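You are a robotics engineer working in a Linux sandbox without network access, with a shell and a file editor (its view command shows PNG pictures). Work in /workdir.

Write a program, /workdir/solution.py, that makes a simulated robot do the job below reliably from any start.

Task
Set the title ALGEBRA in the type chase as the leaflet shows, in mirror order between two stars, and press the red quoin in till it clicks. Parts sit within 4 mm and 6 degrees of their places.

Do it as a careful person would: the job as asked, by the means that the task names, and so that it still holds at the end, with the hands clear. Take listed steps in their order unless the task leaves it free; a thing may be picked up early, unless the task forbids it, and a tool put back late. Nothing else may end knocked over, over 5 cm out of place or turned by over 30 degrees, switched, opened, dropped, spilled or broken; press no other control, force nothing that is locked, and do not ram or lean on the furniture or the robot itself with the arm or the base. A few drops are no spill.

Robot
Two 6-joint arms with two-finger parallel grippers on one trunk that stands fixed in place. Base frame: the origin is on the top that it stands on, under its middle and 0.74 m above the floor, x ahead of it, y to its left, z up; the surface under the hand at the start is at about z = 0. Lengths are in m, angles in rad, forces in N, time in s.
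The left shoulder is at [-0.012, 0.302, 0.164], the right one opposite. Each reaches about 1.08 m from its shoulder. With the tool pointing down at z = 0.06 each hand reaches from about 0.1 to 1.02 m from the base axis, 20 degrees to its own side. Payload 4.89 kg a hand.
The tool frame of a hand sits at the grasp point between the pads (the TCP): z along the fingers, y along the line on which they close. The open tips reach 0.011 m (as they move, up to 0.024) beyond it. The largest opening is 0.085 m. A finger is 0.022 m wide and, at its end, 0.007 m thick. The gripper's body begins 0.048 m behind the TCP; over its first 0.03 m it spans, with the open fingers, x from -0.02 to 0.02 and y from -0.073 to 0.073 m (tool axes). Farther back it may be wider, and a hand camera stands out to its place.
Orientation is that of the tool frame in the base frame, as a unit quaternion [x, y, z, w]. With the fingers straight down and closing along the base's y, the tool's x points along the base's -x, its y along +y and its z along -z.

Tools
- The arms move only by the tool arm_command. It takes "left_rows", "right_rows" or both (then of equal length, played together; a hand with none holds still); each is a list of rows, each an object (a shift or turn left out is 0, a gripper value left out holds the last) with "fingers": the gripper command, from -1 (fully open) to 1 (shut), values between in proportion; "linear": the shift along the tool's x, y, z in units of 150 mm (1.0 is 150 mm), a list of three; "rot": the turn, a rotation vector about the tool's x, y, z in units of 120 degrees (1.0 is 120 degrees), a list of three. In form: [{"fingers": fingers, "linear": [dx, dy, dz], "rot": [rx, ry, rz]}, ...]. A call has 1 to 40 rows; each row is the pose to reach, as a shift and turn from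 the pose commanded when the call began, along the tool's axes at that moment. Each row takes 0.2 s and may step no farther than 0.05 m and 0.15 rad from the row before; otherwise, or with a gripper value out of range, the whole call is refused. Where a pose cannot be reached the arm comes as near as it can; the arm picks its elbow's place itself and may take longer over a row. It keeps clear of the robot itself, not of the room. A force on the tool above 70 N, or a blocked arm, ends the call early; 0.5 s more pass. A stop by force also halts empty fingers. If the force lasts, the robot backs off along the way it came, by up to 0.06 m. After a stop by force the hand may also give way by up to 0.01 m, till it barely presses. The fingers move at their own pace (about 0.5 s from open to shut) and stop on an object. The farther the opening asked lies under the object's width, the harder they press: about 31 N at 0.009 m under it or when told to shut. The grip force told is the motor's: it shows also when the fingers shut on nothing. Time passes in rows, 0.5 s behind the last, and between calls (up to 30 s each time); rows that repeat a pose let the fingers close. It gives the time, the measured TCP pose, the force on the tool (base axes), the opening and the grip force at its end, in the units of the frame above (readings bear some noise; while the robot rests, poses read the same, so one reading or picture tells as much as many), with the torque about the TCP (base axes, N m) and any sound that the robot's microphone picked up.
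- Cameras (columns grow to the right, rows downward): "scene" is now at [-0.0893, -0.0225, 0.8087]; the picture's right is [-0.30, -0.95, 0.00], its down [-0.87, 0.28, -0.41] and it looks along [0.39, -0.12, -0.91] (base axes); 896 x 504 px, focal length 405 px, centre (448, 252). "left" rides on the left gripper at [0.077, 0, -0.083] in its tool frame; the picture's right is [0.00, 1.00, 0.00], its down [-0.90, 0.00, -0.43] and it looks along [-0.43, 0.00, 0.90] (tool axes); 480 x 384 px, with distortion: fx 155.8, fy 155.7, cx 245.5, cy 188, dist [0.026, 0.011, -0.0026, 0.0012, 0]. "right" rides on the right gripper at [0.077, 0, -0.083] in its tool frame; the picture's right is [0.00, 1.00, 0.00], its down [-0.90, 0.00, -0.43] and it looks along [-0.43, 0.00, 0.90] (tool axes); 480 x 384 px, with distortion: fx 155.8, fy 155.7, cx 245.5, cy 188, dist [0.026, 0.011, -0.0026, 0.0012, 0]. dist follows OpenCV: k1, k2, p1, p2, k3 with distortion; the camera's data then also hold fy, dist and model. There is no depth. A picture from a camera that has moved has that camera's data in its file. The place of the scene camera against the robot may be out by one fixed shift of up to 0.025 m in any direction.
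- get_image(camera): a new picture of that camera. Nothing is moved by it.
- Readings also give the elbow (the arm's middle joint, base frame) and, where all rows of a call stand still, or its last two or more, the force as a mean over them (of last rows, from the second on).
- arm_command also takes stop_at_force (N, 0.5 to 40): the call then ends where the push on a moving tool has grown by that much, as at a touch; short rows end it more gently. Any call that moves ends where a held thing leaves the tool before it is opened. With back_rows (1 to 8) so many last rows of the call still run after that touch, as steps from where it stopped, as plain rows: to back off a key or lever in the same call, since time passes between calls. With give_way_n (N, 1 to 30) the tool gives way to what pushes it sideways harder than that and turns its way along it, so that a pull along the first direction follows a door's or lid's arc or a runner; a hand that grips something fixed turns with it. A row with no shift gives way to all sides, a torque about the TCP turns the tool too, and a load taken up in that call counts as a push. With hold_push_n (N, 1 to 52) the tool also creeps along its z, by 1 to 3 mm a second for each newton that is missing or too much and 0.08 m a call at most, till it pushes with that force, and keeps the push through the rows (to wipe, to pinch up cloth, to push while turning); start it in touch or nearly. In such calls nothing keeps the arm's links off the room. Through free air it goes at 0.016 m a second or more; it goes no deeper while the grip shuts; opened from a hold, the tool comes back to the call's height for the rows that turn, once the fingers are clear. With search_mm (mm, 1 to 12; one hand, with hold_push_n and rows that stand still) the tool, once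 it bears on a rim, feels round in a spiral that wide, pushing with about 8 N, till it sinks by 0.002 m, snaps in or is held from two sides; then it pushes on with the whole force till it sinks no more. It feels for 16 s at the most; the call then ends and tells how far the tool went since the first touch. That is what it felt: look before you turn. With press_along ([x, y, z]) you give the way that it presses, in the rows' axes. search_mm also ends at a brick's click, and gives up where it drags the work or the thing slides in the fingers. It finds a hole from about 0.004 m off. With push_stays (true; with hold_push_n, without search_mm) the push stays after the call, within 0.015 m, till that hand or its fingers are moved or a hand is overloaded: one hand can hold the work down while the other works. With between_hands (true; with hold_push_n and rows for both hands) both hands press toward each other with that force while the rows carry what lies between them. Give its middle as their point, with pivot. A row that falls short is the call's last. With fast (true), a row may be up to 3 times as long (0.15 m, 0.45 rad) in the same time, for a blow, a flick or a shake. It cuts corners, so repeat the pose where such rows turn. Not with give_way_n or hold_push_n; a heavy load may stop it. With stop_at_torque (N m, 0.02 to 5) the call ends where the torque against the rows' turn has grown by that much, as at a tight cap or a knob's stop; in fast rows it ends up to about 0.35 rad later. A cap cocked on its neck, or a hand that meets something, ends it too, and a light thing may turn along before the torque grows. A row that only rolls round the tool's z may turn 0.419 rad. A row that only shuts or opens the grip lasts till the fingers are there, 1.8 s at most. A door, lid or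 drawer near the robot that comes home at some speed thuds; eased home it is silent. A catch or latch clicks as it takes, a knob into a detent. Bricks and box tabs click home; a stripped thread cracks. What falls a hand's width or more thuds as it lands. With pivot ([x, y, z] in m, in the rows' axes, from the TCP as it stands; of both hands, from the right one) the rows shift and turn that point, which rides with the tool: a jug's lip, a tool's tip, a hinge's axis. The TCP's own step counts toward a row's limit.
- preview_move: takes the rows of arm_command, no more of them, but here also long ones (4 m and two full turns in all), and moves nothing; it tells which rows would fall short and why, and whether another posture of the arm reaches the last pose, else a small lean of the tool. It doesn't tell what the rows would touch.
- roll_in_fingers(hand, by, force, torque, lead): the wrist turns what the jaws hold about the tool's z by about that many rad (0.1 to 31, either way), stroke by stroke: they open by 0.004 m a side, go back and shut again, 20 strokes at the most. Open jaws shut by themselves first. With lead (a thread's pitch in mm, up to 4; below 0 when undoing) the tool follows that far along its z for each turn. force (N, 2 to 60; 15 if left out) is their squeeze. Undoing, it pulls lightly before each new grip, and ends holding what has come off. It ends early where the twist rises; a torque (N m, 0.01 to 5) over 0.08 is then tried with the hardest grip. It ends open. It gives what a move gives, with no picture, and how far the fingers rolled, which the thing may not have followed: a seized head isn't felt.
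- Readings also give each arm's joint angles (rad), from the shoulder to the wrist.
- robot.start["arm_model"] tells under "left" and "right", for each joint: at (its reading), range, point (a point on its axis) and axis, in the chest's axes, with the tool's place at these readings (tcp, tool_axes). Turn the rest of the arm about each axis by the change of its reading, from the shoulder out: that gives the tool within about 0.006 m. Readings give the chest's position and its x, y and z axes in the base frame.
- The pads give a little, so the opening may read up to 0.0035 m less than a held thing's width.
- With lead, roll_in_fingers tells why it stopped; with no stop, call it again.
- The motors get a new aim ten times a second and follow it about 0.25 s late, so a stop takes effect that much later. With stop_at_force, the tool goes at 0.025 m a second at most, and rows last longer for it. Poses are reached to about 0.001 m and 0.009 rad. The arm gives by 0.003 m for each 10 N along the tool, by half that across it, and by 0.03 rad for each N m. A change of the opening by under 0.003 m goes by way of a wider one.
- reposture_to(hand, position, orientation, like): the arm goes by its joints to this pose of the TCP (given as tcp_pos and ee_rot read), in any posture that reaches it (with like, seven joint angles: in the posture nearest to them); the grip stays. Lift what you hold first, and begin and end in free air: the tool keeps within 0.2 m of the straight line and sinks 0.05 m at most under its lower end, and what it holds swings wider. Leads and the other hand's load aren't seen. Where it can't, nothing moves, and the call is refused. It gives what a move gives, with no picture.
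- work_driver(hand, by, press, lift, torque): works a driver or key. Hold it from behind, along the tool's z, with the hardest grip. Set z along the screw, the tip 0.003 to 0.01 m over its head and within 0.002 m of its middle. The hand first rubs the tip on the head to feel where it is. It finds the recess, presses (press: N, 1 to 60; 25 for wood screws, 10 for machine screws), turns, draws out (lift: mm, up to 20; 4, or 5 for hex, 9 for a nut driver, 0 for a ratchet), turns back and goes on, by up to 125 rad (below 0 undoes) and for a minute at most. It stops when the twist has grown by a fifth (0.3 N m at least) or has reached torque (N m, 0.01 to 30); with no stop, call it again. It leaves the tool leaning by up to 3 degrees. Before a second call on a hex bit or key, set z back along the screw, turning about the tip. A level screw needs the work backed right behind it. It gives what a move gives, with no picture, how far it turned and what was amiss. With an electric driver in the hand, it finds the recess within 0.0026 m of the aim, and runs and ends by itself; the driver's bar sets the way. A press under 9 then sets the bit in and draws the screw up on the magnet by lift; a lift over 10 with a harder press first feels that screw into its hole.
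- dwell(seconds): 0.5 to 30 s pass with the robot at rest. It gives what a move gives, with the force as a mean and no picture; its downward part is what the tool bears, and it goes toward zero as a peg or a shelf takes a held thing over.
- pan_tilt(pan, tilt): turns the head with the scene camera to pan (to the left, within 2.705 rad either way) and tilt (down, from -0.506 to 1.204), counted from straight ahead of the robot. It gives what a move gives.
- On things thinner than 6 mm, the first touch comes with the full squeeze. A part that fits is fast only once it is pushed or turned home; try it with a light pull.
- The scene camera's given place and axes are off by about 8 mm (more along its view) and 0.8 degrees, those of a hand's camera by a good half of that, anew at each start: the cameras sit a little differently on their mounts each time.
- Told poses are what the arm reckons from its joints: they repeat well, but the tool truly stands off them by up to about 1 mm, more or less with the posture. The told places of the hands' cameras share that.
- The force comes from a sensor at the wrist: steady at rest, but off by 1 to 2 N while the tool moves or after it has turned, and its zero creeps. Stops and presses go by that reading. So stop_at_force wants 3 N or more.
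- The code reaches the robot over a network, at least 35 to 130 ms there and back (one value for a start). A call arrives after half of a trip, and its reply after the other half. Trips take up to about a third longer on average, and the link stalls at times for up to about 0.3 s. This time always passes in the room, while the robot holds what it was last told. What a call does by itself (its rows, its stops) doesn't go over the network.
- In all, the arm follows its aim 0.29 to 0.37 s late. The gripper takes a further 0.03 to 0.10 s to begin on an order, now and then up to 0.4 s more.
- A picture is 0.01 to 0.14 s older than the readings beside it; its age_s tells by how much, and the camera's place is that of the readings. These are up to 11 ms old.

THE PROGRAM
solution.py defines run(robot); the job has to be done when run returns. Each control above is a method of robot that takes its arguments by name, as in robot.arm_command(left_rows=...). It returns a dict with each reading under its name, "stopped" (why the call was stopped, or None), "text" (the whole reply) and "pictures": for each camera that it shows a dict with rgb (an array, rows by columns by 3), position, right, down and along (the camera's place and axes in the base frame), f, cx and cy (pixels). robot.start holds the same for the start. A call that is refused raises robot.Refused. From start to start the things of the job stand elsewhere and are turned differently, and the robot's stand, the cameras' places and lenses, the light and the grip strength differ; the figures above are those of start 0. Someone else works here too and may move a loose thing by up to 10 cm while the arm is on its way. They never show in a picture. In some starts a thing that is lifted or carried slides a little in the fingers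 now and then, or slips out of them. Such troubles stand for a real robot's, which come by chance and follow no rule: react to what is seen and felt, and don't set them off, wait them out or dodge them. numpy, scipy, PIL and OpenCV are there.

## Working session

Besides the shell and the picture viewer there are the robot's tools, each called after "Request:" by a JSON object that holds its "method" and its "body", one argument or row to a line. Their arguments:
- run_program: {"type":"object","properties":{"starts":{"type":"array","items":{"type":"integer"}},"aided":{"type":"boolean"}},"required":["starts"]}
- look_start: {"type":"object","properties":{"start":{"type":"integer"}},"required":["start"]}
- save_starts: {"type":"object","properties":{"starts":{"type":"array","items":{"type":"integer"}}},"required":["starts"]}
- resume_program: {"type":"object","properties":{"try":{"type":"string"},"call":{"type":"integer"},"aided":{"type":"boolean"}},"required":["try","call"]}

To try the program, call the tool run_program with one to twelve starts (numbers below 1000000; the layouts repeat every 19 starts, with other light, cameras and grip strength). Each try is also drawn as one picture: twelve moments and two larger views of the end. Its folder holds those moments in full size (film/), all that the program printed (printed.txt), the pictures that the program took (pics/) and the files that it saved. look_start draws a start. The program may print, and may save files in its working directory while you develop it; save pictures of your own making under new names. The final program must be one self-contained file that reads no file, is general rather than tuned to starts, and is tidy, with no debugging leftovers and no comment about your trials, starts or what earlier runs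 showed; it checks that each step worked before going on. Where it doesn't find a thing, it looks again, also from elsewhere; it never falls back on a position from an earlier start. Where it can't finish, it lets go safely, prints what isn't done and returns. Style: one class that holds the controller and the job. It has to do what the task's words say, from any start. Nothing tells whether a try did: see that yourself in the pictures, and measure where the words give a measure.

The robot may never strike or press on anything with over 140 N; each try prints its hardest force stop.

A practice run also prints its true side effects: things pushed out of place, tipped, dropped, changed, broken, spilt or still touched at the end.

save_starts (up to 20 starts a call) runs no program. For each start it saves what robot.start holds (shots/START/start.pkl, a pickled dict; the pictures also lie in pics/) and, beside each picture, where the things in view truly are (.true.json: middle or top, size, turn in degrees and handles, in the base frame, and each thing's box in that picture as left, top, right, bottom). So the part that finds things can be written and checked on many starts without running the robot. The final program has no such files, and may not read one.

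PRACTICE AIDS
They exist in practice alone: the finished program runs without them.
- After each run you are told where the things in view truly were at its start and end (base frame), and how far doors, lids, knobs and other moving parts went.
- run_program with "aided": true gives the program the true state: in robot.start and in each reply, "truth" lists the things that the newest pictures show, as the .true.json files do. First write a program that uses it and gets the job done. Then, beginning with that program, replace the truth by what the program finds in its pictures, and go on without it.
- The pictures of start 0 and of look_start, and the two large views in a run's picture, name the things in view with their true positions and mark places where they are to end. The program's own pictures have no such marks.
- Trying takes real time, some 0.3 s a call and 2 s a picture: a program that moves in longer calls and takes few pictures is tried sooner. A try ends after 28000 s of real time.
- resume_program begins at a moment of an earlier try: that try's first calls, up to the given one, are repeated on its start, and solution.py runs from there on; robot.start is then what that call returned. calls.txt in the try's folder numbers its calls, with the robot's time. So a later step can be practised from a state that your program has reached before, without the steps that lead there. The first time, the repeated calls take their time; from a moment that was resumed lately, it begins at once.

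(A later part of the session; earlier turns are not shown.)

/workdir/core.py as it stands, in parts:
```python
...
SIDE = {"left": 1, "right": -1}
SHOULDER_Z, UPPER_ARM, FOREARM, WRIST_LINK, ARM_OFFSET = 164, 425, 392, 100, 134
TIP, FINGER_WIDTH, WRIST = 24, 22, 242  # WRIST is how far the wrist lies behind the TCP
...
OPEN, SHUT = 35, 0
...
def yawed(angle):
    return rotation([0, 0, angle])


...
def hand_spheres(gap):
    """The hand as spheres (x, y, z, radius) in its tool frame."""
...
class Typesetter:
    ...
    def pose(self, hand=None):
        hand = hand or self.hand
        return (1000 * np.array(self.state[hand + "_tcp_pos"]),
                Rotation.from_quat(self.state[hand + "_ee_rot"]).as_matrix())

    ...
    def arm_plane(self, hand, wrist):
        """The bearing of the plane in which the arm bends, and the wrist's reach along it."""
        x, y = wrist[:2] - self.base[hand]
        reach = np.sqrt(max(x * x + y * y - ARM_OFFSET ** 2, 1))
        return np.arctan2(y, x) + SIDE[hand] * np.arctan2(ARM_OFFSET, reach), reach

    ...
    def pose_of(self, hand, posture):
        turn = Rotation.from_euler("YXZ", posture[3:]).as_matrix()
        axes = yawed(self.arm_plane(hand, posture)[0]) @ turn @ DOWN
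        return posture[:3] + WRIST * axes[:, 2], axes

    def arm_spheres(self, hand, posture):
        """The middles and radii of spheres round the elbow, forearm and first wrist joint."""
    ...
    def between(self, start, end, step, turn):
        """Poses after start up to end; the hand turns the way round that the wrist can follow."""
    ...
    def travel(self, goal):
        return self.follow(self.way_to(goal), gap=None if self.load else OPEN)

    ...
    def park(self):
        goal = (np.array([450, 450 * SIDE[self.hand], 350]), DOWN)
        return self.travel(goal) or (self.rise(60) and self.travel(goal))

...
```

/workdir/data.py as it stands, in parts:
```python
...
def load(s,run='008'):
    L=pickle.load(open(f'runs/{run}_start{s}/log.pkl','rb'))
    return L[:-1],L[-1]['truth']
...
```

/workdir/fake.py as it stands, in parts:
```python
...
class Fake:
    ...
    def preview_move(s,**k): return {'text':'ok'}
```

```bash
        ok=refit(self,part,*a); x=true_near(self,part)
        if x: self.note('   ',x)
        return ok
    def i(self,*a):
        p=identify(self,*a)
        if p is not None and true_near(self,p): self.note('   ',p.kind,true_near(self,p))
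        return p
    Typesetter.refit,Typesetter.identify=r,i
_wrap()
def run(robot):
    global LOG
    LOG=open('notes.txt','w'); c=Counted(robot); t=Typesetter(c); t0=time.process_time()
    try: t.run()
    except Exception: print(traceback.format_exc()[-900:])
    pickle.dump(c.log,open('rec.pkl','wb'))
    print('calls',c.n,'pics',c.pics,'t',round(t.state['t']),'cpu',round(time.process_time()-t0))
E
sh mk.sh
cat > fake.py <<'E'
"""Kinematic stand-in for planning tests"""
import pickle,numpy as np,time
from scipy.spatial.transform import Rotation as R
import core
from core import *
class Fake:
    class Refused(Exception): pass
    def __init__(s,n=2):
        s.start=pickle.load(open(f'shots/{n}/start.pkl','rb')); s.st=dict(s.start); s.trace=[]
    def arm_command(s,left_rows=None,right_rows=None,**k):
        h='left' if left_rows else 'right'; rows=left_rows or right_rows; assert len(rows)<=40
        p=np.array(s.st[h+'_tcp_pos']); A=R.from_quat(s.st[h+'_ee_rot']); lp,lr=p,A; lv=np.zeros(3)
        for r in rows:
            v=np.array(r.get('rot',[0,0,0]))*np.radians(120)
            q=p+A.apply(np.array(r.get('linear',[0,0,0]))*.15); B=A*R.from_rotvec(v)
            assert np.linalg.norm(q-lp)<=.05 and (B*lr.inv()).magnitude()<=.15,(np.linalg.norm(q-lp),(B*lr.inv()).magnitude())
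            s.maxdv=max(getattr(s,'maxdv',0),np.linalg.norm(v-lv)); lv=v
            lp,lr=q,B; s.trace.append((h,q*1000,B.as_matrix()))
        s.st={**s.st,h+'_tcp_pos':list(lp),h+'_ee_rot':list(lr.as_quat()),'text':'','stopped':None}; return s.st
    def preview_move(s,**k): return {'text':'ok'}
E
cat > t20.py <<'E'
from fake import *
np.set_printoptions(suppress=True,precision=2,linewidth=200)
f=Fake(0 if 0 else 2); t=Typesetter(f)
for h in SIDE:
    po=t.posture(h,t.pose(h)); print(h,po,t.arm_spheres(h,po)[0][0],f.start[h+'_elbow'],f.start[h+'_joint angles'], np.abs(t.pose_of(h,po)[0]-t.pose(h)[0]).max())
rng=np.random.default_rng(0)
for bx,by in ((257,-77),(257,-27),(357,-77),(307,23)):
    t.board=np.array([bx,by,-np.pi/2]); t.chase=t.board-[20,0,0]
    for h in SIDE:
        t.hand=h; t.park(); f.trace=[]; none=0; t0=time.time(); d=[]
        t.look=lambda:1; t.hands_for=lambda y:[h]
        for i in range(40):
            while 1:
                p=to_world(t.board,(-SIDE[h]*rng.uniform(0,400),rng.uniform(-150,140)),25)
                if np.linalg.norm(p[:2]-t.base[h])>105: break
            if t.look_at(p,np.arange(8)*np.pi/4) is None: none+=1; print('none',p)
            else: q=t.pose(); d.append(np.linalg.norm(q[0]+q[1]@CAMERA-p))
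            if i%5==0: t.park()
        w=-1e9;ro=0;hr=1e9;re=1e9
        for _,p,A in f.trace:
            po=t.posture(h,(p,A)); P,r=t.arm_spheres(h,po); w=max(w,(P[:,1]+r).max()-by); ro=max(ro,abs(po[5])); hr=min(hr,t.headroom((p,A),OPEN)); re=min(re,t.arm_plane(h,po)[1])
        print(bx,by,h,'none',none,'wall %.0f roll %.2f headroom %.0f reach %.0f'%(w,ro,hr,re),'dist',np.percentile(d,[50,80,100]),'t %.1f'%(time.time()-t0),'dv %.2f'%f.maxdv)
E
python t20.py
```

```text
left [557.42  57.58 579.2   -0.    -0.     0.41] [159.63 376.59 574.88] [0.1571, 0.3701, 0.575] [0.41, 0.26, 0.0, 1.3, 1.562, 1.569, 0.41] 5.684341886080802e-14
right [ 551.3  -399.42  581.7    -0.     -0.      0.23] [  41.7  -415.74  588.58] [0.043, -0.4089, 0.589] [-0.234, -0.045, 0.0, 1.632, 1.59, 1.573, -0.234] 5.684341886080802e-14
257 -77 left none 0 wall 685 roll 2.37 headroom 18 reach 200 dist [138.65 138.65 138.65] t 3.1 dv 0.13
257 -77 right none 0 wall 18 roll 2.11 headroom 6 reach 186 dist [138.65 138.65 138.65] t 3.4 dv 0.13
257 -27 left none 0 wall 660 roll 2.03 headroom 15 reach 189 dist [138.65 138.65 138.65] t 3.1 dv 0.13
257 -27 right none 0 wall -54 roll 1.76 headroom 36 reach 193 dist [138.65 138.65 138.65] t 3.1 dv 0.13
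357 -77 left none 0 wall 670 roll 2.45 headroom 28 reach 225 dist [138.65 138.65 138.65] t 3.1 dv 0.13
357 -77 right none 0 wall -14 roll 1.76 headroom 28 reach 190 dist [138.65 138.65 138.65] t 3.0 dv 0.13
307 23 left none 0 wall 570 roll 1.83 headroom 15 reach 199 dist [138.65 138.65 138.65] t 3.2 dv 0.13
307 23 right none 0 wall -38 roll 1.41 headroom 28 reach 191 dist [138.65 138.65 138.65] t 3.2 dv 0.13
```

Request:
{"method": "run_program", "body": {
  "starts": [3,4,2],
  "aided": true
}}

```text
start 3: the program ran to its end; ended at 672 s after 485 calls; force stops 0; side effects: none; picture: runs/013_start3/film.png
truly, at the start (base frame, m): star ornament middle [0.339, -0.282, 0.024], turned 95.0 degrees; brass a letter middle [0.172, -0.034, 0.024], turned 18.0 degrees; brass r letter middle [0.34, -0.097, 0.024], turned -88.0 degrees; brass b letter middle [0.324, 0.003, 0.024], turned -108.0 degrees; brass e letter middle [0.13, -0.069, 0.024], turned -40.0 degrees; brass g letter middle [0.26, 0.351, 0.012], turned -14.0 degrees; brass l letter middle [0.312, 0.33, 0.007], turned 75.0 degrees; brass a letter middle [0.116, 0.2, 0.024], turned -29.0 degrees; star ornament middle [0.157, 0.069, 0.024], turned -30.0 degrees; quoin middle [0.242, -0.245, 0.033], turned -17.0 degrees; leaflet middle [0.527, -0.084, 0.133], turned -90.0 degrees; brass p letter middle [0.281, -0.197, 0.028], turned -92.0 degrees; brass f letter middle [0.213, 0.143, 0.028], turned -90.0 degrees; cream work board middle [0.257, -0.027, 0.011], turned -90.0 degrees; type chase middle [0.237, -0.027, 0.021], turned -90.0 degrees
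truly, at the end (base frame, m): star ornament middle [0.237, 0.047, 0.032], turned -90.0 degrees; brass a letter middle [0.237, 0.031, 0.032], turned -90.0 degrees; brass r letter middle [0.237, 0.014, 0.032], turned -90.0 degrees; brass b letter middle [0.237, -0.003, 0.032], turned -90.0 degrees; brass e letter middle [0.237, -0.019, 0.032], turned -90.0 degrees; brass g letter middle [0.237, -0.036, 0.032], turned -90.0 degrees; brass l letter middle [0.237, -0.053, 0.032], turned -90.0 degrees; brass a letter middle [0.237, -0.069, 0.032], turned -90.0 degrees; star ornament middle [0.237, -0.084, 0.032], turned -90.0 degrees; quoin middle [0.237, -0.1, 0.037], turned 91.0 degrees; yellow duster middle [0.413, -0.693, 0.024], its own corners [[0.32, -0.665, 0.007], [0.354, -0.715, 0.006], [0.465, -0.772, 0.006], [0.42, -0.592, 0.016]], 25% lying open; brass p letter middle [0.281, -0.197, 0.028], turned -92.0 degrees; rag tray middle [0.287, -0.682, 0.007], turned -90.0 degrees
Done: the line is set and the quoin has clicked.
calls 485 pics 118 t 672 cpu 35

start 4: the program ran to its end; ended at 1009 s after 850 calls; force stops 0; side effects: none; picture: runs/013_start4/film.png
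truly, at the start (base frame, m): star ornament middle [0.351, -0.006, 0.024], turned 108.0 degrees; brass a letter middle [0.336, -0.311, 0.024], turned 0.0 degrees; brass r letter middle [0.196, -0.111, 0.024], turned 126.0 degrees; brass b letter middle [0.185, 0.39, 0.008], turned 166.0 degrees; brass e letter middle [0.182, -0.17, 0.024], turned 89.0 degrees; brass g letter middle [0.195, 0.307, 0.024], turned -16.0 degrees; brass l letter middle [0.351, -0.085, 0.024], turned 42.0 degrees; brass a letter middle [0.43, 0.139, 0.024], turned 31.0 degrees; star ornament middle [0.19, 0.082, 0.024], turned 142.0 degrees; quoin middle [0.263, -0.202, 0.033], turned -90.0 degrees; leaflet middle [0.586, -0.001, 0.133], turned -93.0 degrees; brass f letter middle [0.263, 0.193, 0.028], turned -90.0 degrees; cream work board middle [0.307, 0.023, 0.011], turned -90.0 degrees; type chase middle [0.287, 0.023, 0.021], turned -90.0 degrees; brass p letter middle [0.331, -0.147, 0.028], turned -92.0 degrees
truly, at the end (base frame, m): star ornament middle [0.365, 0.004, 0.024], turned -45.0 degrees; brass a letter middle [0.336, -0.311, 0.024], turned 0.0 degrees; brass r letter middle [0.287, 0.064, 0.032], turned -90.0 degrees; brass b letter middle [0.185, 0.39, 0.008], turned 166.0 degrees; brass e letter middle [0.182, -0.17, 0.024], turned 88.0 degrees; brass g letter middle [0.195, 0.307, 0.024], turned -16.0 degrees; brass l letter middle [0.351, -0.085, 0.024], turned 42.0 degrees; brass a letter middle [0.287, 0.081, 0.032], turned -90.0 degrees; star ornament middle [0.287, 0.097, 0.032], turned -90.0 degrees; quoin middle [0.263, -0.202, 0.033], turned -90.0 degrees; yellow duster middle [0.464, -0.643, 0.024], its own corners [[0.371, -0.615, 0.007], [0.405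, -0.665, 0.006], [0.515, -0.721, 0.006], [0.47, -0.542, 0.016]], 25% lying open; rag tray middle [0.337, -0.632, 0.007], turned -90.0 degrees; blue paste cloth middle [0.232, -0.62, 0.027], its own corners [[0.294, -0.62, 0.015], [0.252, -0.696, 0.006], [0.301, -0.654, 0.006], [0.192, -0.529, 0.001]], 20% lying open
Not done: still to be set: B E G L A * Q
calls 850 pics 232 t 1009 cpu 107

start 2: the program ran to its end; ended at 824 s after 682 calls; force stops 0; side effects: none; picture: runs/013_start2/film.png
truly, at the start (base frame, m): star ornament middle [0.346, -0.067, 0.024], turned 127.0 degrees; brass a letter middle [0.321, -0.11, 0.024], turned 124.0 degrees; brass b letter middle [0.242, 0.268, 0.028], turned -170.0 degrees; brass e letter middle [0.339, -0.198, 0.024], turned 144.0 degrees; brass g letter middle [0.116, 0.065, 0.024], turned 126.0 degrees; brass l letter middle [0.376, 0.006, 0.024], turned 169.0 degrees; brass a letter middle [0.316, -0.003, 0.024], turned -33.0 degrees; star ornament middle [0.152, 0.312, 0.024], turned -55.0 degrees; quoin middle [0.227, -0.265, 0.033], turned 50.0 degrees; leaflet middle [0.551, 0.02, 0.133], turned -90.0 degrees
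truly, at the end (base frame, m): star ornament middle [0.237, 0.047, 0.032], turned -90.0 degrees; brass a letter middle [0.321, -0.11, 0.024], turned 124.0 degrees; brass r letter middle [0.17, -0.396, 0.011], turned -10.0 degrees; brass b letter middle [0.242, 0.268, 0.028], turned -170.0 degrees; brass e letter middle [0.339, -0.198, 0.024], turned 144.0 degrees; brass g letter middle [0.116, 0.065, 0.024], turned 126.0 degrees; brass l letter middle [0.376, 0.006, 0.024], turned 169.0 degrees; brass a letter middle [0.237, 0.031, 0.032], turned -90.0 degrees; star ornament middle [0.152, 0.312, 0.024], turned -55.0 degrees; quoin middle [0.227, -0.265, 0.033], turned 50.0 degrees; yellow duster middle [0.413, -0.693, 0.024], its own corners [[0.32, -0.665, 0.007], [0.354, -0.715, 0.006], [0.465, -0.772, 0.006], [0.42, -0.592, 0.016]], 25% lying open; brass p letter middle [0.281, -0.197, 0.028], turned -92.0 degrees; rag tray middle [0.287, -0.682, 0.007], turned -90.0 degrees
Not done: still to be set: R B E G L A * Q
calls 682 pics 187 t 824 cpu 69
```

```bash
cd /workdir; cat > nt.sh <<'E'
# usage: nt.sh run_dir [from-call] [to-call] [width]
awk -v a=${2:-0} -v b=${3:-99999} '{n=substr($1,2)+0} n>=a && n<=b' runs/$1/notes.txt | sed 's/^\[\([0-9]*\) t[0-9]*\]/\1/; s/  */ /g; s/hand would fall short: //; s/(1 is at the shoulder)//; s/\[ /[/g; s/ \]/]/g; s/ tilt 0$//' | awk '/^[0-9]+ (. |None )?true/{sub(/^[0-9]+ /,""); printf " | %s",$0; next} {printf "%s%s",(NR>1?"\n":""),$0} END{print ""}' | cut -c1-${4:-150}
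E
sh nt.sh 013_start3 0 485 230 | grep -v -E "track|slid| sits"
```

```text
7 find chase 0.72 [238. -22. -1.57]
24 calibrate left [236.47 -26.33 -1.57] [1.69 -1.83 2.68] 918 1052
41 calibrate right [235.73 -26.9 -1.57] [-0.37 0.8 3.21] 882 1053
66 board 0.76 [256.5 -26.5 -1.57]
66 sightings 322,3:118 336,-98:109 132,-68:104 170,-32:100 338,-282:99 160,75:97 216,143:87 278,-194:79 120,199:74 246,-250:67 312,327:49 262,353:40 310,-168:19 78,29:18 412,29:18 276,67:17 86,-8:17 178,-332:17 276,-122:16 412,-22
72 face [322.5 3.5] B 0.93 [323.9 3.63 35.] 252.01 | B true B off [0.1 -0.6 0.5] yaw -0
79 face [336.5 -98.5] R 0.89 [338.8 -96.62 35.] 272.55 | R true R off [1.2 -0.4 0.5] yaw -1
85 face [132.5 -68.5] E 0.93 [128.9 -69.01 35.] 320.28 | E true E off [1.1 0. 0.5] yaw -0
91 face [170.5 -32.5] A 0.96 [171.12 -34.3 35.] 18.13 | A true A off [0.9 0.3 0.5] yaw -0
97 face [338.5 -282.5] * 0.90 [338.04 -281.59 35.] 274.62 | * true * off [1. -0.4 0.5] yaw 0
104 face [160.5 75.5] * 0.87 [156.63 69.65 35.] 150.63 | * true * off [0.4 -0.6 0.5] yaw -1
110 face [216.5 143.5] F 0.90 [212.72 143.87 39.] 269.44 | F true F off [0.3 -0.9 0.5] yaw 1
117 face [278.5 -194.5] P 0.93 [279.91 -196.42 39.] 268.31 | P true P off [1.1 -0.6 0.5] yaw -0
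122 preview left [192.64 229.04 325.75 0.32 0.15 2.34] left row 5 (row 5: the arm would meet the robot's body; short by 0.007 m and 0.122 rad; no clear posture re
125 face [120.5 199.5] A 0.95 [115.57 200.73 35.] 331.10 | A true A off [0.4 -0.7 0.5] yaw -0
132 face [246.5 -250.5] L 0.42 [246.26 -240.13 39.] 167.74
132 boxes 0.88 [241.36 -244.11 2.88 13.9 21.1 16. 34.] 0.21 [242.7 -245.47 2.93 23. 21.1 19. 16.] | Q true Q off [0.6 -0.9 0.] yaw -2
135 nick -1 0.89 -0.01
139 nick 1 0.81 0.32
140 PICK right * [338.04 -281.59 7.93] (2.0, 0.0, 5.8, 7.0)
142 refit * 0.86 [-0.08 0.11 0.54] | true * off [1. -0.5 0.5] yaw -0
145 gripped 21.10 21.10 [0.76 -0.19 -0.2]
149 refit * 0.84 [-0.71 0.18 -0.45] | true * off [1.5 0.5 0.1] yaw 1
151 enter 0 0 [-0.22 0.21] 20.03 [0.8, -0.9, -0.2] [0.09, 0.06, 0.01]
155 refit * 0.86 [-0.33 -0.21 -0.77] | true * off [1.5 -0.2 0.5] yaw 1
156 PICK right A [171.12 -34.3 0.32] (2.0, 0.0, 3.0, 7.0)
158 refit A 0.88 [-0.18 -0.13 -0.73] | true A off [1.1 0.4 0.5] yaw 1
161 gripped 21.10 21.10 [-0.31 0.03 0.4]
164 refit A 0.64 [-0.64 -1.13 -4.19] | true A off [1.4 0.9 -0.2] yaw 4
166 enter 0 0 [-0.35 0.14] 20.21 [-0.8, -0.6, 0.2] [0.06, -0.1, -0.01]
170 refit A 0.92 [-0.33 -0.13 -0.49] | true A off [1.7 0.1 0.5] yaw 1
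171 PICK right R [338.8 -96.62 4.76] (2.0, 0.0, 3.5, 7.0)
173 refit R 0.85 [-0.25 -0.17 -1.15] | true R off [1.4 -0.2 0.5] yaw 1
176 gripped 21.10 21.10 [0.26 0.19 0.6]
177 LOST R [338.9 -100.2 91.] 0.00
177 SETBACK 1
202 refind 0.89 [1.5 1.5 0.]
202 sightings 340,-96:122 132,-66:120 238,33:104 322,0:104 158,73:95 280,-198:84 214,145:81 244,-248:68 310,325:67 120,205:62 262,353:35 410,-72:31 170,319:26 412,1:26 240,73:24 406,-266:21 144,-370:20 312,287:20 310,-168:19 408,-
209 face [340.5 -96.5] R 0.92 [338.71 -96.92 35.] 271.14 | R true R off [1.3 -0.1 0.5] yaw -0
216 face [310.5 325.5] F 0.34 [297.98 321.07 23.] 272.32
216 boxes 0.22 [303.92 320.81 1.59 13.9 21.1 16. 18.] 0.72 [312.67 329.95 1.31 23. 21.1 13. 0.] | None true L off [-0.7 0. 0.5] yaw 0 tilt 90
222 face [262.5 353.5] G 0.94 [259.6 351.62 23.] 345.74 | G true G off [0.4 -0.6 0.5] yaw 0
224 PICK right R [338.71 -96.92 4.73] (0.0, 0.0, 3.5, 7.0)
226 refit R 0.89 [0.18 -0.53 1.07] | true R off [1.1 0.5 0.5] yaw -1
229 gripped 21.10 21.10 [0.28 0.15 -0.2]
232 refit R 0.92 [-0.26 0.22 -0.45] | true R off [1.3 0. -0.1] yaw -1
234 enter 0 0 [0.35 0.33] 20.10 [0.7, 0.3, -0.3] [0.01, 0.06, 0.01]
238 refit R 0.92 [-0.03 0.16 0.13] | true R off [1.2 0.6 0.5] yaw -1
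239 PICK right B [323.9 3.63 4.4] (2.0, 0.0, 3.8, 7.0)
242 refit B 0.79 [-1.1 -0.78 -0.64] | true B off [1.2 0.1 0.5] yaw 1
245 gripped 21.10 21.10 [0.22 -0.26 0.3]
248 refit B 0.64 [-0.68 -0. -0.8] | true B off [1.1 0.4 0.3] yaw 1
250 enter 0 0 [-0.18 0.29] 19.80 [1.4, -0.2, 0.2] [0.09, 0.14, 0.0]
254 refit B 0.92 [-0.35 0.32 0.83] | true B off [1.6 -0. 0.5] yaw -1
255 PICK right E [128.9 -69.01 5.59] (2.0, 0.0, 4.25, 7.0)
257 refit E 0.89 [-0.39 -0.2 -0.25] | true E off [1.5 0.2 0.5] yaw -0
260 gripped 21.10 21.10 [0.44 0.45 -0.3]
263 refit E 0.68 [-0.82 -0.08 -0.9] | true E off [1.9 -0.5 -0.2] yaw 1
265 enter 0 0 [-0.48 -0.04] 20.21 [-0.3, 0.6, 0.6] [-0.09, -0.04, 0.0]
269 refit E 0.93 [-0.27 0.15 0.29] | true E off [1.5 0.2 0.5] yaw -0
271 PICK left G [259.6 351.62 6.03] (0.0, 0.3, 0.0, 7.0)
273 refit G 0.93 [0.3 0.36 1.93] | true G off [0.1 -1. 0.5] yaw -2
276 gripped 21.10 21.10 [0.48 -0.26 0.57]
278 put down [346.5 253.5 12.] False
280 put at [0.06 0.3 -0.26]
288 face [346.5 253.5] G 0.95 [346.71 254.47 35.] 359.37 | G true G off [0.3 -0.5 0.5] yaw 2
289 PICK left G [346.71 254.47 6.27] (0.0, 0.0, 2.4, 7.0)
291 refit G 0.94 [0.02 0.1 0.84] | true G off [0.3 -0.6 0.5] yaw 1
294 gripped 21.10 21.10 [-0.73 -0.37 0.2]
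297 refit G 0.80 [-0.16 0.27 -0.76] | true G off [0.6 -0.2 0.6] yaw 1
299 enter 0 0 [-0.5 0.07] 19.89 [0.0, -0.4, 0.3] [0.06, -0.01, -0.01]
303 refit G 0.93 [-0.14 0.21 0.72] | true G off [0.8 -0.6 0.5] yaw -1
306 side 74.79 L 0.86 [1.04 -0.96 1.58]
306 refit L 0.64 [-0.1 0.39 0.22] | true L off [-0.6 -0.3 -0.2] yaw -0 tilt 90
307 PICK left L [312.57 330.34 1.31] (2.0, -0.6, 2.5, 7.0)
309 refit L 0.70 [0.74 1.39 4.37] | true L off [-1.3 -1.7 -0.2] yaw -4 tilt 90
309 refit L 0.61 [-0.49 -1.43 0.65] | true L off [-0.8 -0.3 -0.2] yaw -5 tilt 90
312 gripped 21.10 21.10 [0.1 -0.7 -0.32]
314 put down [346.5 253.5 12.] True
317 put at [0.2 -0.2 1.5]
325 face [346.5 253.5] L 0.94 [346.87 254.34 35.] 90.44 | L true L off [0.1 -1.3 0.5] yaw -0
326 PICK left L [346.87 254.34 1.58] (0.0, 0.0, 4.85, 7.0)
328 refit L 0.93 [-0.05 0.26 -0.45] | true L off [0.2 -1.6 0.5] yaw 0
331 gripped 21.10 21.10 [0.08 -0.15 -0.2]
335 refit L 0.72 [-0.87 2.32 1.98] | true L off [0.8 -0.7 0.2] yaw -2
337 enter 0 0 [-0.17 -0.53] 29.83 [0.0, -0.9, 0.9] [0.07, -0.06, 0.02]
339 enter 0 0.60 [-0.17 -0.06] 29.73 [2.3, -0.3, 0.7] [0.05, 0.1, -0.01]
341 enter 0 -0.60 [0.03 0.35] 20.23 [0.4, 0.1, 1.2] [-0.03, -0.01, 0.0]
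345 refit L 0.91 [-0.36 0.38 0.09] | true L off [1.1 -1.3 0.5] yaw -0
346 PICK left A [115.57 200.73 5.78] (0.0, 0.3, 0.0, 7.0)
348 refit A 0.92 [0.32 -0.24 -0.05] | true A off [0.1 -0.5 0.5] yaw -0
351 gripped 21.10 21.10 [0.3 -0.05 0.17]
353 put down [266.5 173.5 16.] False
355 put at [1.05 -0.16 -0.09]
363 face [266.5 173.5] A 0.93 [267.47 173.91 39.] 337.76 | A true A off [0.5 -0.9 0.5] yaw 0
364 PICK left A [267.47 173.91 5.9] (0.0, 0.0, 3.0, 7.0)
366 refit A 0.89 [0.07 -0.34 0.61] | true A off [0.5 -0.6 0.5] yaw -0
369 gripped 21.10 21.10 [0.17 0.04 0.3]
371 LOST A [247. -3.1 101.2] 0.00
371 STOPPED stopped in row 13 (left hand): the held thing left the tool; the commanded pose is now the measured one
371 SETBACK 1
396 refind 0.83 [1.5 -0. 0.]
396 sightings 158,73:95 254,93:87 214,145:82 280,-198:80 244,-248:69 410,-70:31 240,-50:29 410,3:27 240,7:25 170,319:24 238,39:23 144,-370:20 314,287:18 408,-416:18 406,-264:17 180,119:17 310,-166:16 108,253:15 82,-4:15 176,-260:1
403 face [254.5 93.5] A 0.93 [257.31 93.23 35.] 308.19 | A true A off [-0.3 -0.2 0.5] yaw -0
404 PICK left A [257.31 93.23 5.38] (0.0, 0.0, -9.0, 4.0)
406 refit A 0.91 [-0.06 0.14 -0.27] | true A off [-0.2 -0.4 0.5] yaw 0
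409 gripped 21.10 21.10 [0.48 0.23 0.5]
411 put down [266.5 153.5 16.] False
413 put at [0.21 -0.4 -0.1]
421 face [266.5 153.5] A 0.93 [267.41 153.42 39.] 337.36 | A true A off [0.6 -0.4 0.5] yaw -0
422 PICK left A [267.41 153.42 5.89] (0.0, 0.0, 3.0, 7.0)
424 refit A 0.89 [0.25 0.17 0.64] | true A off [0.3 -0.6 0.5] yaw -1
427 gripped 21.10 21.10 [0.26 -0.37 0.1]
430 refit A 0.73 [-0.76 0.14 5.76] | true A off [1. -0.8 0.4] yaw -6
432 enter 0 0 [0.9 0.02] 29.38 [1.0, 0.6, 0.7] [-0.14, -0.04, 0.02]
434 enter 0 0.60 [0.5 -0.35] 29.58 [0.1, -0.3, 1.1] [0.02, -0.04, 0.0]
436 enter 0 -0.60 [0.49 0.2] 29.31 [0.6, 0.2, 0.9] [-0.02, -0.04, 0.01]
438 enter 0 1.20 [0.19 0.] 29.41 [1.3, 0.5, -0.4] [-0.08, -0.01, 0.01]
440 enter 0 -1.20 [0.43 -0.39] 29.51 [1.0, -0.2, 1.7] [0.01, 0.15, 0.01]
442 enter 0 1.80 [0.33 1.21] 19.81 [-0.6, 0.6, 0.8] [-0.06, 0.01, 0.02]
446 refit A 0.90 [0.25 0.1 -0.05] | true A off [0.1 -1. 0.5] yaw -0
449 nick -1 0.79 -0.01
452 nick 1 0.86 0.29
453 PICK left * [156.63 69.65 5.77] (0.0, 0.0, 5.8, 7.0)
455 refit * 0.89 [-0.06 -0.11 -0.22] | true * off [0.4 -0.5 0.5] yaw -0
458 gripped 21.10 21.10 [0.58 0.13 0.6]
461 refit * 0.65 [-0.49 1. 10.28] | true * off [0.9 -1.2 0.3] yaw -10
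463 enter 0 0 [0.76 0.09] 19.88 [0.1, 0.0, 0.6] [-0.03, 0.01, 0.0]
467 refit * 0.88 [-0.6 -0.08 -0.67] | true * off [1.2 -0.3 0.5] yaw 1
469 PICK right Q [241.36 -244.11 2.88] (0.0, 0.0, 0.0, 7.0)
472 refit Q 1.05 [-0.09 -1.2 -7.44] | true Q off [0.7 0.3 0.] yaw 5
475 gripped 21.60 21.10 [0.02 0.41 -0.2]
479 refit Q 0.83 [0.4 0.59 -7.61] | true Q off [0.9 -0.3 0.5] yaw 9 tilt 1
481 enter 0 0 [1.45 0.73] 20.30 [1.1, -2.5, -1.1] [0.0, -0.07, 0.03]
484 refit Q 1.10 [-0.42 -1.73 -7.89] | true Q off [1.5 0.4 0.] yaw 9
```

```bash
cd /workdir; sh nt.sh 013_start4 60 400 200 | grep -v -E "track|slid| sits|enter|true [A-Z*] off.* yaw -?[0-2]$" | head -48; echo; sh nt.sh 013_start2 60 420 200 | grep -v -E "track|slid| sits|enter|true [A-Z*] off.* yaw -?[0-2]$" | head -40
```

```text
66 board 0.71 [305.55 23.45 -1.57]
66 sightings 198,-115:134 349,-6:133 193,86:120 188,-171:115 350,-84:106 427,141:103 330,-148:103 187,378:103 196,304:101 266,191:93 268,-208:79 336,-308:73 362,-120:28 327,117:27 253,123:22 358,155:2
118 preview left [308.78 433.39 296.69 0.6 0.38 1.85] left row 4, 5 (row 4: the arm would meet the robot's body; short by 0.012 m and 0.192 rad; no clear posture
119 preview left [296.01 408.41 307.44 0.62 0.35 2.31] left row 4, 5, 6 (row 4: the arm would meet the robot's body; short by 0.007 m and 0.14 rad; no clear postu
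120 preview left [311.9 425.85 296.69 0.69 -0.13 -2.2] left row 5, 6, 7, 8, 9 (row 5: the arm would meet the robot's body; short by 0.004 m and 0.105 rad; no clea
121 preview left [291.21 366.92 296.69 0.66 0.24 -2.65] left row 7, 8 (row 7: the arm would meet the robot's body; short by 0.008 m and 0.227 rad; no clear posture
122 preview left [308.78 324.5 296.69 0.69 0.1 -2.48] left row 8 (row 8: the arm would meet the robot's body; short by 0.012 m and 0.314 rad; no clear posture re
125 face [187.99 378.94] P 0.26 [182.85 378.88 23.] 58.99
125 boxes 0.12 [182.1 370.86 1.5 13.9 21.1 16. 18.] 0.40 [184.46 387.99 1.49 23. 21.1 16. 0.]
144 face [268.56 -208.71] F 0.35 [274.59 -200.57 39.] -1.61
153 nick -1 0.81 0.73
154 PICK right * [351.68 -6.06 1.9] (1.0, 0.0, 0.0, 7.0)
160 gripped 12.40 12.40 [-0.04 -0.11 0.2]
162 put down [365.63 3.72 12.] False
164 put at [-0.24 -0.12 -0.3]
176 nick -1 0.88 0.80
177 PICK left * [188.89 81.72 2.47] (2.0, 0.0, 5.8, 7.0)
182 gripped 21.20 21.10 [0.14 0.67 0.3]
194 PICK left A [429.1 138.45 0.55] (0.0, 0.0, 3.0, 7.0)
199 gripped 21.20 21.10 [-0.05 -0.55 -0.4]
210 PICK right R [196.7 -111.09 2.2] (2.0, 0.0, 3.5, 7.0)
215 gripped 21.20 21.10 [0.46 -0.27 0.6]
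224 SETBACK 1
249 refind 0.86 [0. 0. 0.]
249 sightings 363,1:115 348,-86:109 289,71:106 330,-148:101 187,380:100 184,-173:96 266,-206:92 334,-308:87 262,193:87 196,310:71 463,-357:40 362,-120:33 461,48:33 287,119:30 362,-282:23 360,165:23 22
255 face [187.98 380.94] L 0.42 [197.44 391.39 23.] 170.31
255 boxes 0.12 [175.93 380.51 1.55 13.9 21.1 16. 18.] 0.58 [183.8 389.03 1.57 23. 21.1 13. 0.] | None true B off [1.2 1. 1.5] yaw 76 tilt 90
256 preview left [238.18 581.07 306.94 0.69 -0.16 -2.17] left row 1, 2, 3, 4, 5, 6, 7, 8, 9, 10 (row 1: the arm would meet the robot's body; short by 0.013 m and 0.
257 preview left [254.87 600.18 290.84 0.68 -0.19 -1.74] left row 1, 2, 3, 4, 5, 6, 7, 8, 9 (row 1: the arm would meet the robot's body; short by 0.006 m and 0.262 
258 preview left [292.14 559.6 324.01 0.34 0.09 -1.44] left row 2, 3, 4, 5, 6, 7, 8 (row 2: the arm would meet the robot's body; short by 0.003 m and 0.105 rad; a
259 preview left [254.85 578.62 344.21 0.33 -0.11 -1.66] left row 3, 4, 5, 6, 7, 8 (row 3: the arm would meet the robot's body; short by 0.002 m and 0.244 rad; anot
260 preview left [260.71 606.3 334.11 0.33 -0.11 -1.28] left row 2, 3, 4, 5, 6, 7 (row 2: the arm would meet the robot's body; short by 0.012 m and 0.227 rad; anot
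261 preview left [254.85 633.98 324.01 0.34 -0.09 -0.94] left row 2, 3, 4, 5, 6 (row 2: the arm would meet the robot's body; short by 0.009 m and 0.192 rad; another
262 preview left [219.83 592.67 352.78 0.22 -0.28 -1.46] left row 1, 2, 3, 4, 5, 6, 7, 8 (row 1: the arm would meet the robot's body; short by 0.011 m and 0.279 rad
263 preview left [265.19 556.27 341.44 0.66 0.24 -2.65] left row 1, 2, 3, 4, 5, 6, 7, 8 (row 1: the arm would meet the robot's body; short by 0.008 m and 0.297 rad
264 preview left [213.18 599.8 352.19 0.7 -0.07 -2.67] left row 1, 2, 3, 4, 5, 6, 7, 8, 9, 10 (row 1: the arm would meet the robot's body; short by 0.014 m and 0.
265 preview left [238.16 612.57 341.44 0.69 -0.13 -2.19] left row 1, 2, 3, 4, 5, 6, 7, 8, 9, 10 (row 1: the arm would meet the robot's body; short by 0.004 m and 0.
268 side 270.03 G 0.34 [4.21 5.65 1.48]
269 preview left [336.82 418.56 288.94 0.64 0.31 2.35] left row 3, 4 (row 3: the arm would meet the robot's body; short by 0.015 m and 0.297 rad; another posture 
272 side 360.03 L 0.53 [4.66 -1.66 0.03]
273 PICK left None [183.8 389.03 1.57] (3.0, 0.6, 0.0, 4.0)
275 refit None 0.86 [0.53 -0.42 -6.71] | true B off [0.7 1.4 1.5] yaw 83 tilt 90
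275 refit None 0.56 [-0.52 -0.2 0.95] | true B off [1.2 1.6 1.5] yaw 82 tilt 90
275 no room
275 SETBACK 2
300 refind 0.83 [1.5 -0. 0.]
300 sightings 363,3:124 186,-171:120 192,302:119 352,-86:105 186,376:101 330,-148:100 287,63:86 270,-206:79 268,193:78 335,-314:69 277,119:27 230,-280:26 329,-28:25 366,-120:23 374,-264:22 323,121:22 
302 preview left [268.04 598.9 290.84 0.67 -0.22 -1.69] left row 5 (row 5: the arm would meet the robot's body; short by 0.018 m and 0.087 rad; no clear posture re

66 board 0.75 [257. -27. -1.57]
66 sightings 315,-2:116 377,5:108 345,-68:103 319,-111:101 214,143:89 122,64:86 173,-389:85 152,309:83 337,-202:74 281,-195:71 246,275:58 231,-271:57 76,330:28 312,281:20 65,-25:17 179,-329:16 279,67:
109 preview right [296.91 -435.91 296.69 0.7 0.08 2.26] right row 2, 3, 4, 5, 6, 7, 8 (row 2: the arm would meet the robot's body; short by 0.012 m and 0.297 rad; 
112 face [173. -389.] L 0.65 [162.68 -390.88 23.] 346.45
112 boxes 0.14 [176.54 -390.16 2.96 13.9 21.1 16. 18.] 0.61 [170.77 -395.26 1.41 21.1 17. 23. 0.] | None true R off [-0.8 -0.7 -0.5] yaw -91 tilt 90
117 preview left [292.89 380.14 292.59 0.65 0.27 1.62] left row 3, 4, 5 (row 3: the arm would meet the robot's body; short by 0.024 m and 0.349 rad; no clear post
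118 preview left [302.22 357.62 292.59 0.64 -0.3 -1.59] left row 4, 5, 6, 7 (row 4: the arm would meet the robot's body; short by 0.005 m and 0.087 rad; no clear p
119 preview left [275.32 280.29 292.59 0.7 -0.02 -1.94] left row 6, 7, 8, 9 (row 6: the arm would meet the robot's body; short by 0.011 m and 0.244 rad; no clear p
120 preview left [217.48 227.52 308.69 0.64 0.3 -2.73] left row 8 (row 8: the arm would meet the robot's body; short by 0.004 m and 0.122 rad; no clear posture re
152 face [231. -271.] L 0.37 [219.84 -262.48 39.] 150.82
155 nick -1 0.85 0.31
156 PICK right * [346.71 -66.04 2.21] (2.0, 0.0, 5.8, 7.0)
158 refit * 0.84 [-0.12 -0.51 -2.39] | true * off [-0.6 -0.5 0.5] yaw 3
161 gripped 21.20 21.10 [-0.02 -0.04 -0.1]
171 PICK right A [317.09 -3.26 5.72] (2.0, 0.0, 3.0, 7.0)
173 refit A 0.80 [-0.84 1.05 -3.24] | true A off [-0.2 -0.8 0.5] yaw 3
176 gripped 21.20 21.10 [0.32 0.86 0.]
179 refit A 0.68 [-0.24 0.01 -6.23] | true A off [0. -1.2 0.2] yaw 6
188 side 80.57 G 0.55 [4.72 3.95 -0.02]
189 preview right [220.4 -604.63 295.84 0.7 0.09 1.86] right row 2, 3, 4, 5, 6, 7, 8 (row 2: the arm would meet the robot's body; short by 0.01 m and 0.122 rad; n
192 side 260.57 R 0.74 [-0.86 -2.37 0.01]
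192 refit R 0.52 [-0.61 0.17 -5.71] | true R off [-0.2 -0.9 0.4] yaw 95 tilt 90
193 preview right [315.14 -434.32 272.14 0.57 -0.19 0.29] right row 1, 2, 3, 4, 5, 6 (row 1: the arm would meet the robot's body; short by 0.048 m and 0.244 rad; no 
194 preview right [211.73 -241.42 272.14 0.33 -0.51 0.96] right row 1, 2, 3, 4, 5, 6, 7, 8, 9, 10, 11, 12 (row 1: the arm would meet the robot's body; short by 0.024
195 preview right [315.14 -434.32 272.14 0.57 -0.19 -2.85] right row 1, 4, 5, 6, 7, 8 (row 1: the arm would meet the robot's body; short by 0.009 m and 0.297 rad; no 
196 preview right [363.06 -447.28 228.32 0.83 -0.21 0.19] right row 1, 2, 3, 4, 5, 6 (row 1: the arm would meet the robot's body; short by 0.077 m and 0.314 rad; ano
197 preview right [222.34 -202.19 228.32 0.62 -0.62 0.69] right row 1, 2, 3, 4, 5, 6, 7, 8, 9, 10, 11, 12 (row 1: the arm would meet the robot's body; short by 0.02 
197 SETBACK 1
222 refind 0.89 [1.5 -0. 0.]
222 sightings 319,-109:110 241,34:110 120,66:105 337,-200:90 377,5:81 214,145:79 173,-393:79 283,-199:71 231,-267:60 244,275:59 152,309:54 240,73:24 413,-72:22 411,-408:18 413,3:18 145,-369:18 314,285
224 preview right [315.14 -434.32 272.14 0.57 -0.19 0.29] right row 7, 8 (row 7: the arm would meet the robot's body; short by 0.017 m and 0.0 rad; no clear posture 
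225 preview right [211.73 -241.42 272.14 0.33 -0.51 0.96] right row 9 (row 9: the arm would meet the robot's body; short by 0.026 m and 0.0 rad; no clear posture rea
226 PICK right R [170.15 -395.09 4.45] (3.0, -0.6, 0.0, 7.0)
228 STOPPED t: 297.6 left_tcp_pos: [0.4489, 0.4497, 0.3503] left_ee_rot: [-0.001, 1.0, 0.0, 0.003] left_ft_force: [0.0, -0.3, 0.1] left_wrist_torque: [0.03, -0.01
228 SETBACK 2
254 refind 0.88 [3. -0.01 0.]
254 sightings 152,311:106 377,5:99 120,64:96 241,38:94 319,-113:93 173,-387:86 281,-197:82 339,-198:81 246,267:74 231,-269:61 220,145:57 312,279:23 277,71:19 230,71:19 275,-125:18 181,-331:16 317,115:
256 preview right [315.14 -434.32 272.14 0.57 -0.19 0.29] right row 7, 8 (row 7: the arm would meet the robot's body; short by 0.018 m and 0.0 rad; no clear posture 
257 preview right [211.73 -241.42 272.14 0.33 -0.51 0.96] right row 9 (row 9: the arm would meet the robot's body; short by 0.026 m and 0.0 rad; no clear posture rea
258 PICK right R [170.15 -395.09 4.45] (3.0, -0.6, 0.0, 7.0)
```

```bash
cd /workdir; cat core.py > solution.py; cat >> solution.py <<'E'

def run(robot):
    import re,pickle
    t=Typesetter(robot); rng=np.random.default_rng(1); out=[]
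    for t.hand in SIDE: t.park()
    for t.hand in SIDE:
      for r0 in (-1.5,1.5):
        h=t.hand; b=-0.3*SIDE[h]
        W=lambda reach,z: np.r_[t.base[h],0]+yawed(b)@[reach,-SIDE[h]*ARM_OFFSET,z]
        t.travel(t.pose_of(h,np.r_[W(330,480),0.3,0,r0]))
        for k in range(110 if h=='left' else 50):
            ang=[rng.uniform(-0.4,1.05),rng.uniform(-0.6,0.6)*(k%3>0),r0+rng.uniform(-1.45,1.45)]
            z=rng.choice([25,45,70,100,140,200])+WRIST*np.cos(ang[0])*np.cos(ang[1])
            top=230+240*max(0,np.sin(ang[0]))
            Q=[np.r_[W(top-7*i,z),ang] for i in range(32)]
            first=t.between(t.pose(),t.pose_of(h,Q[0]),150,0.5)[:-1][:8]
            rows=t.rows(t.pose(),first+[t.pose_of(h,q) for q in Q])
            text=robot.preview_move(**{h+'_rows':rows})['text']
            m=re.search(r'\(row (\d+): ([^;]*)',text)
            out.append((h,Q,int(m[1])-1-len(first) if m else None,m[2] if m else text[:60]))
    pickle.dump((t.base,out),open('self.pkl','wb'))
E
```

```text
(no output)
```

Request:
{"method": "run_program", "body": {
  "starts": [17],
  "aided": true
}}

```text
start 17: the program ran to its end; ended at 68 s after 328 calls; force stops 0; side effects: none; picture: runs/014_start17/film.png
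truly, at the start (base frame, m): star ornament middle [0.443, -0.198, 0.024], turned -138.0 degrees; brass a letter middle [0.313, -0.241, 0.028], turned -122.0 degrees; brass r letter middle [0.451, -0.3, 0.024], turned 30.0 degrees; brass b letter middle [0.434, -0.064, 0.024], turned 113.0 degrees; brass e letter middle [0.396, -0.34, 0.012], turned 55.0 degrees; brass g letter middle [0.422, 0.106, 0.024], turned 166.0 degrees; brass l letter middle [0.223, -0.079, 0.024], turned 81.0 degrees; brass a letter middle [0.226, 0.112, 0.024], turned 101.0 degrees; star ornament middle [0.26, -0.051, 0.024], turned 47.0 degrees; quoin middle [0.32, -0.133, 0.033], turned -71.0 degrees; leaflet middle [0.637, 0.062, 0.133], turned -86.0 degrees; type chase middle [0.337, 0.023, 0.021], turned -90.0 degrees; brass p letter middle [0.381, -0.147, 0.028], turned -92.0 degrees; cream work board middle [0.357, 0.023, 0.011], turned -90.0 degrees; brass f letter middle [0.313, 0.193, 0.028], turned -90.0 degrees; blue paste cloth middle [0.282, -0.62, 0.027], its own corners [[0.344, -0.62, 0.015], [0.302, -0.696, 0.006], [0.351, -0.654, 0.006], [0.242, -0.529, 0.001]], 20% lying open
truly, at the end (base frame, m): star ornament middle [0.443, -0.198, 0.024], turned -138.0 degrees; brass a letter middle [0.313, -0.241, 0.028], turned -122.0 degrees; brass r letter middle [0.451, -0.3, 0.024], turned 30.0 degrees; brass b letter middle [0.434, -0.064, 0.024], turned 113.0 degrees; brass e letter middle [0.396, -0.34, 0.012], turned 55.0 degrees; brass g letter middle [0.422, 0.106, 0.024], turned 166.0 degrees; brass l letter middle [0.223, -0.079, 0.024], turned 81.0 degrees; brass a letter middle [0.226, 0.112, 0.024], turned 101.0 degrees; star ornament middle [0.26, -0.051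, 0.024], turned 47.0 degrees; quoin middle [0.32, -0.133, 0.033], turned -71.0 degrees; brass f letter middle [0.313, 0.193, 0.028], turned -90.0 degrees; brass p letter middle [0.381, -0.147, 0.028], turned -92.0 degrees; type chase middle [0.337, 0.023, 0.021], turned -90.0 degrees; cream work board middle [0.357, 0.023, 0.011], turned -90.0 degrees; leaflet middle [0.637, 0.062, 0.133], turned -86.0 degrees
```

```bash
cd /workdir; cat > t21.py <<'E'
from fake import *
from collections import Counter
from scipy.optimize import least_squares
np.set_printoptions(suppress=True,precision=2,linewidth=200)
base,out=pickle.load(open('runs/014_start17/self.pkl','rb'))
print(Counter((o[3][:40],'neg' if o[2] is not None and o[2]<=0 else '') for o in out))
t=Typesetter(Fake()); 
def geom(h,q):
    b,reach=t.arm_plane(h,q); p,A=t.pose_of(h,q); M=np.diag([1,-SIDE[h],1.])@yawed(-b); o=np.r_[t.base[h],SHOULDER_Z]
    P=(t.arm_spheres(h,q)[0]-o)@M.T
    return reach,M@(p-o),M@A,P
D=[];N=[]
for h,Q,i,why in out:
    if i is not None and i>0 and 'body' in why: D.append((geom(h,(Q[i]+Q[i-1])/2),Q[i]))
    elif i is not None and i>0: N.append((why[:30],round(t.arm_plane(h,Q[i])[1]),Q[i][2:]))
print(len(D),N[:8])
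def seg(P,a,b):
    s=np.clip((P-a)@(b-a)/((b-a)@(b-a)),0,1); return np.linalg.norm(P-a-s[:,None]*(b-a),axis=1)
S=hand_spheres(OPEN)
def parts(g,x):
    reach,p,A,P=g
    H=np.vstack([p+S[:,:3]@A.T,P[3:]]); r=np.r_[S[:,3],x[6],x[6]]
    a=seg(H,np.array([0,0,0.]),np.array([0,x[0],0]))-r-x[1]      # shoulder housing
    e=P[0]; off=np.array([0,x[2],0])
    b=seg(H,off,e+off)-r-x[3]
    c=seg(H,np.array([0,0,-164.]),np.array([0,0,x[4]]))-r-x[5]
    return np.array([a,b,c])
x0=np.array([150,80,138,75,20,85,55.])
f=lambda x:np.array([parts(g,x).min() for g,_ in D])
r=least_squares(f,x0,loss='soft_l1',f_scale=4); print(r.x,np.percentile(r.fun,[0,2,10,25,50,75,90,98,100]))
print(Counter(tuple(map(int,np.unravel_index(parts(g,r.x).argmin(),(3,len(S)+2)))) for g,_ in D),len(S))
for k in np.argsort(-abs(r.fun))[:14]: print(round(r.fun[k]),round(D[k][0][0]),D[k][1][2:],np.unravel_index(parts(D[k][0],r.x).argmin(),(3,len(S)+2)))
E
python t21.py | sed 's/np.int64//g'
```

```text
Counter({("the arm would meet the robot's body", ''): 308, ("the arm would meet the robot's body", 'neg'): 9, ('every row is in reach', ''): 3})
308 []
[142.97  79.6  138.    75.    23.13  81.95  52.57] [-25.29 -14.59 -10.21  -3.59  -0.02   3.66   8.02  16.15  23.58]
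Counter({(2, 138): 76, (0, 136): 45, (0, 132): 44, (0, 128): 40, (0, 113): 16, (0, 112): 14, (0, 16): 14, (0, 17): 13, (0, 120): 7, (2, 17): 5, (2, 113): 4, (2, 112): 3, (2, 128): 3, (0, 121): 3, (0, 18): 2, (2, 104): 2, (2, 16): 2, (2, 0): 2, (0, 133): 2, (0, 115): 2, (0, 105): 1, (0, 19): 1, (2, 115): 1, (0, 9): 1, (0, 125): 1, (0, 40): 1, (2, 40): 1, (0, 0): 1, (0, 123): 1}) 138
-25 232 [257.2    0.73   0.52   2.58] ((2), (17))
24 225 [234.97   0.77  -0.32   2.51] ((0), (133))
21 207 [234.04   0.53  -0.    -2.75] ((2), (138))
20 218 [170.31   0.9   -0.27   2.91] ((0), (133))
20 225 [245.18   0.85  -0.42   2.55] ((0), (120))
-18 231 [257.93   0.68  -0.    -0.61] ((0), (136))
17 197 [291.83   0.41  -0.     2.9 ] ((0), (132))
-17 197 [294.32   0.38  -0.    -0.69] ((0), (136))
-17 266 [356.     0.85  -0.23  -2.84] ((0), (16))
16 176 [282.95   0.32  -0.38   2.43] ((2), (138))
-16 221 [240.3    0.53   0.37  -0.16] ((0), (136))
16 203 [224.43   0.58   0.19  -2.93] ((2), (138))
-16 232 [281.29   0.69   0.25   0.59] ((0), (136))
16 294 [210.     0.94   0.2   -2.48] ((2), (16))
```

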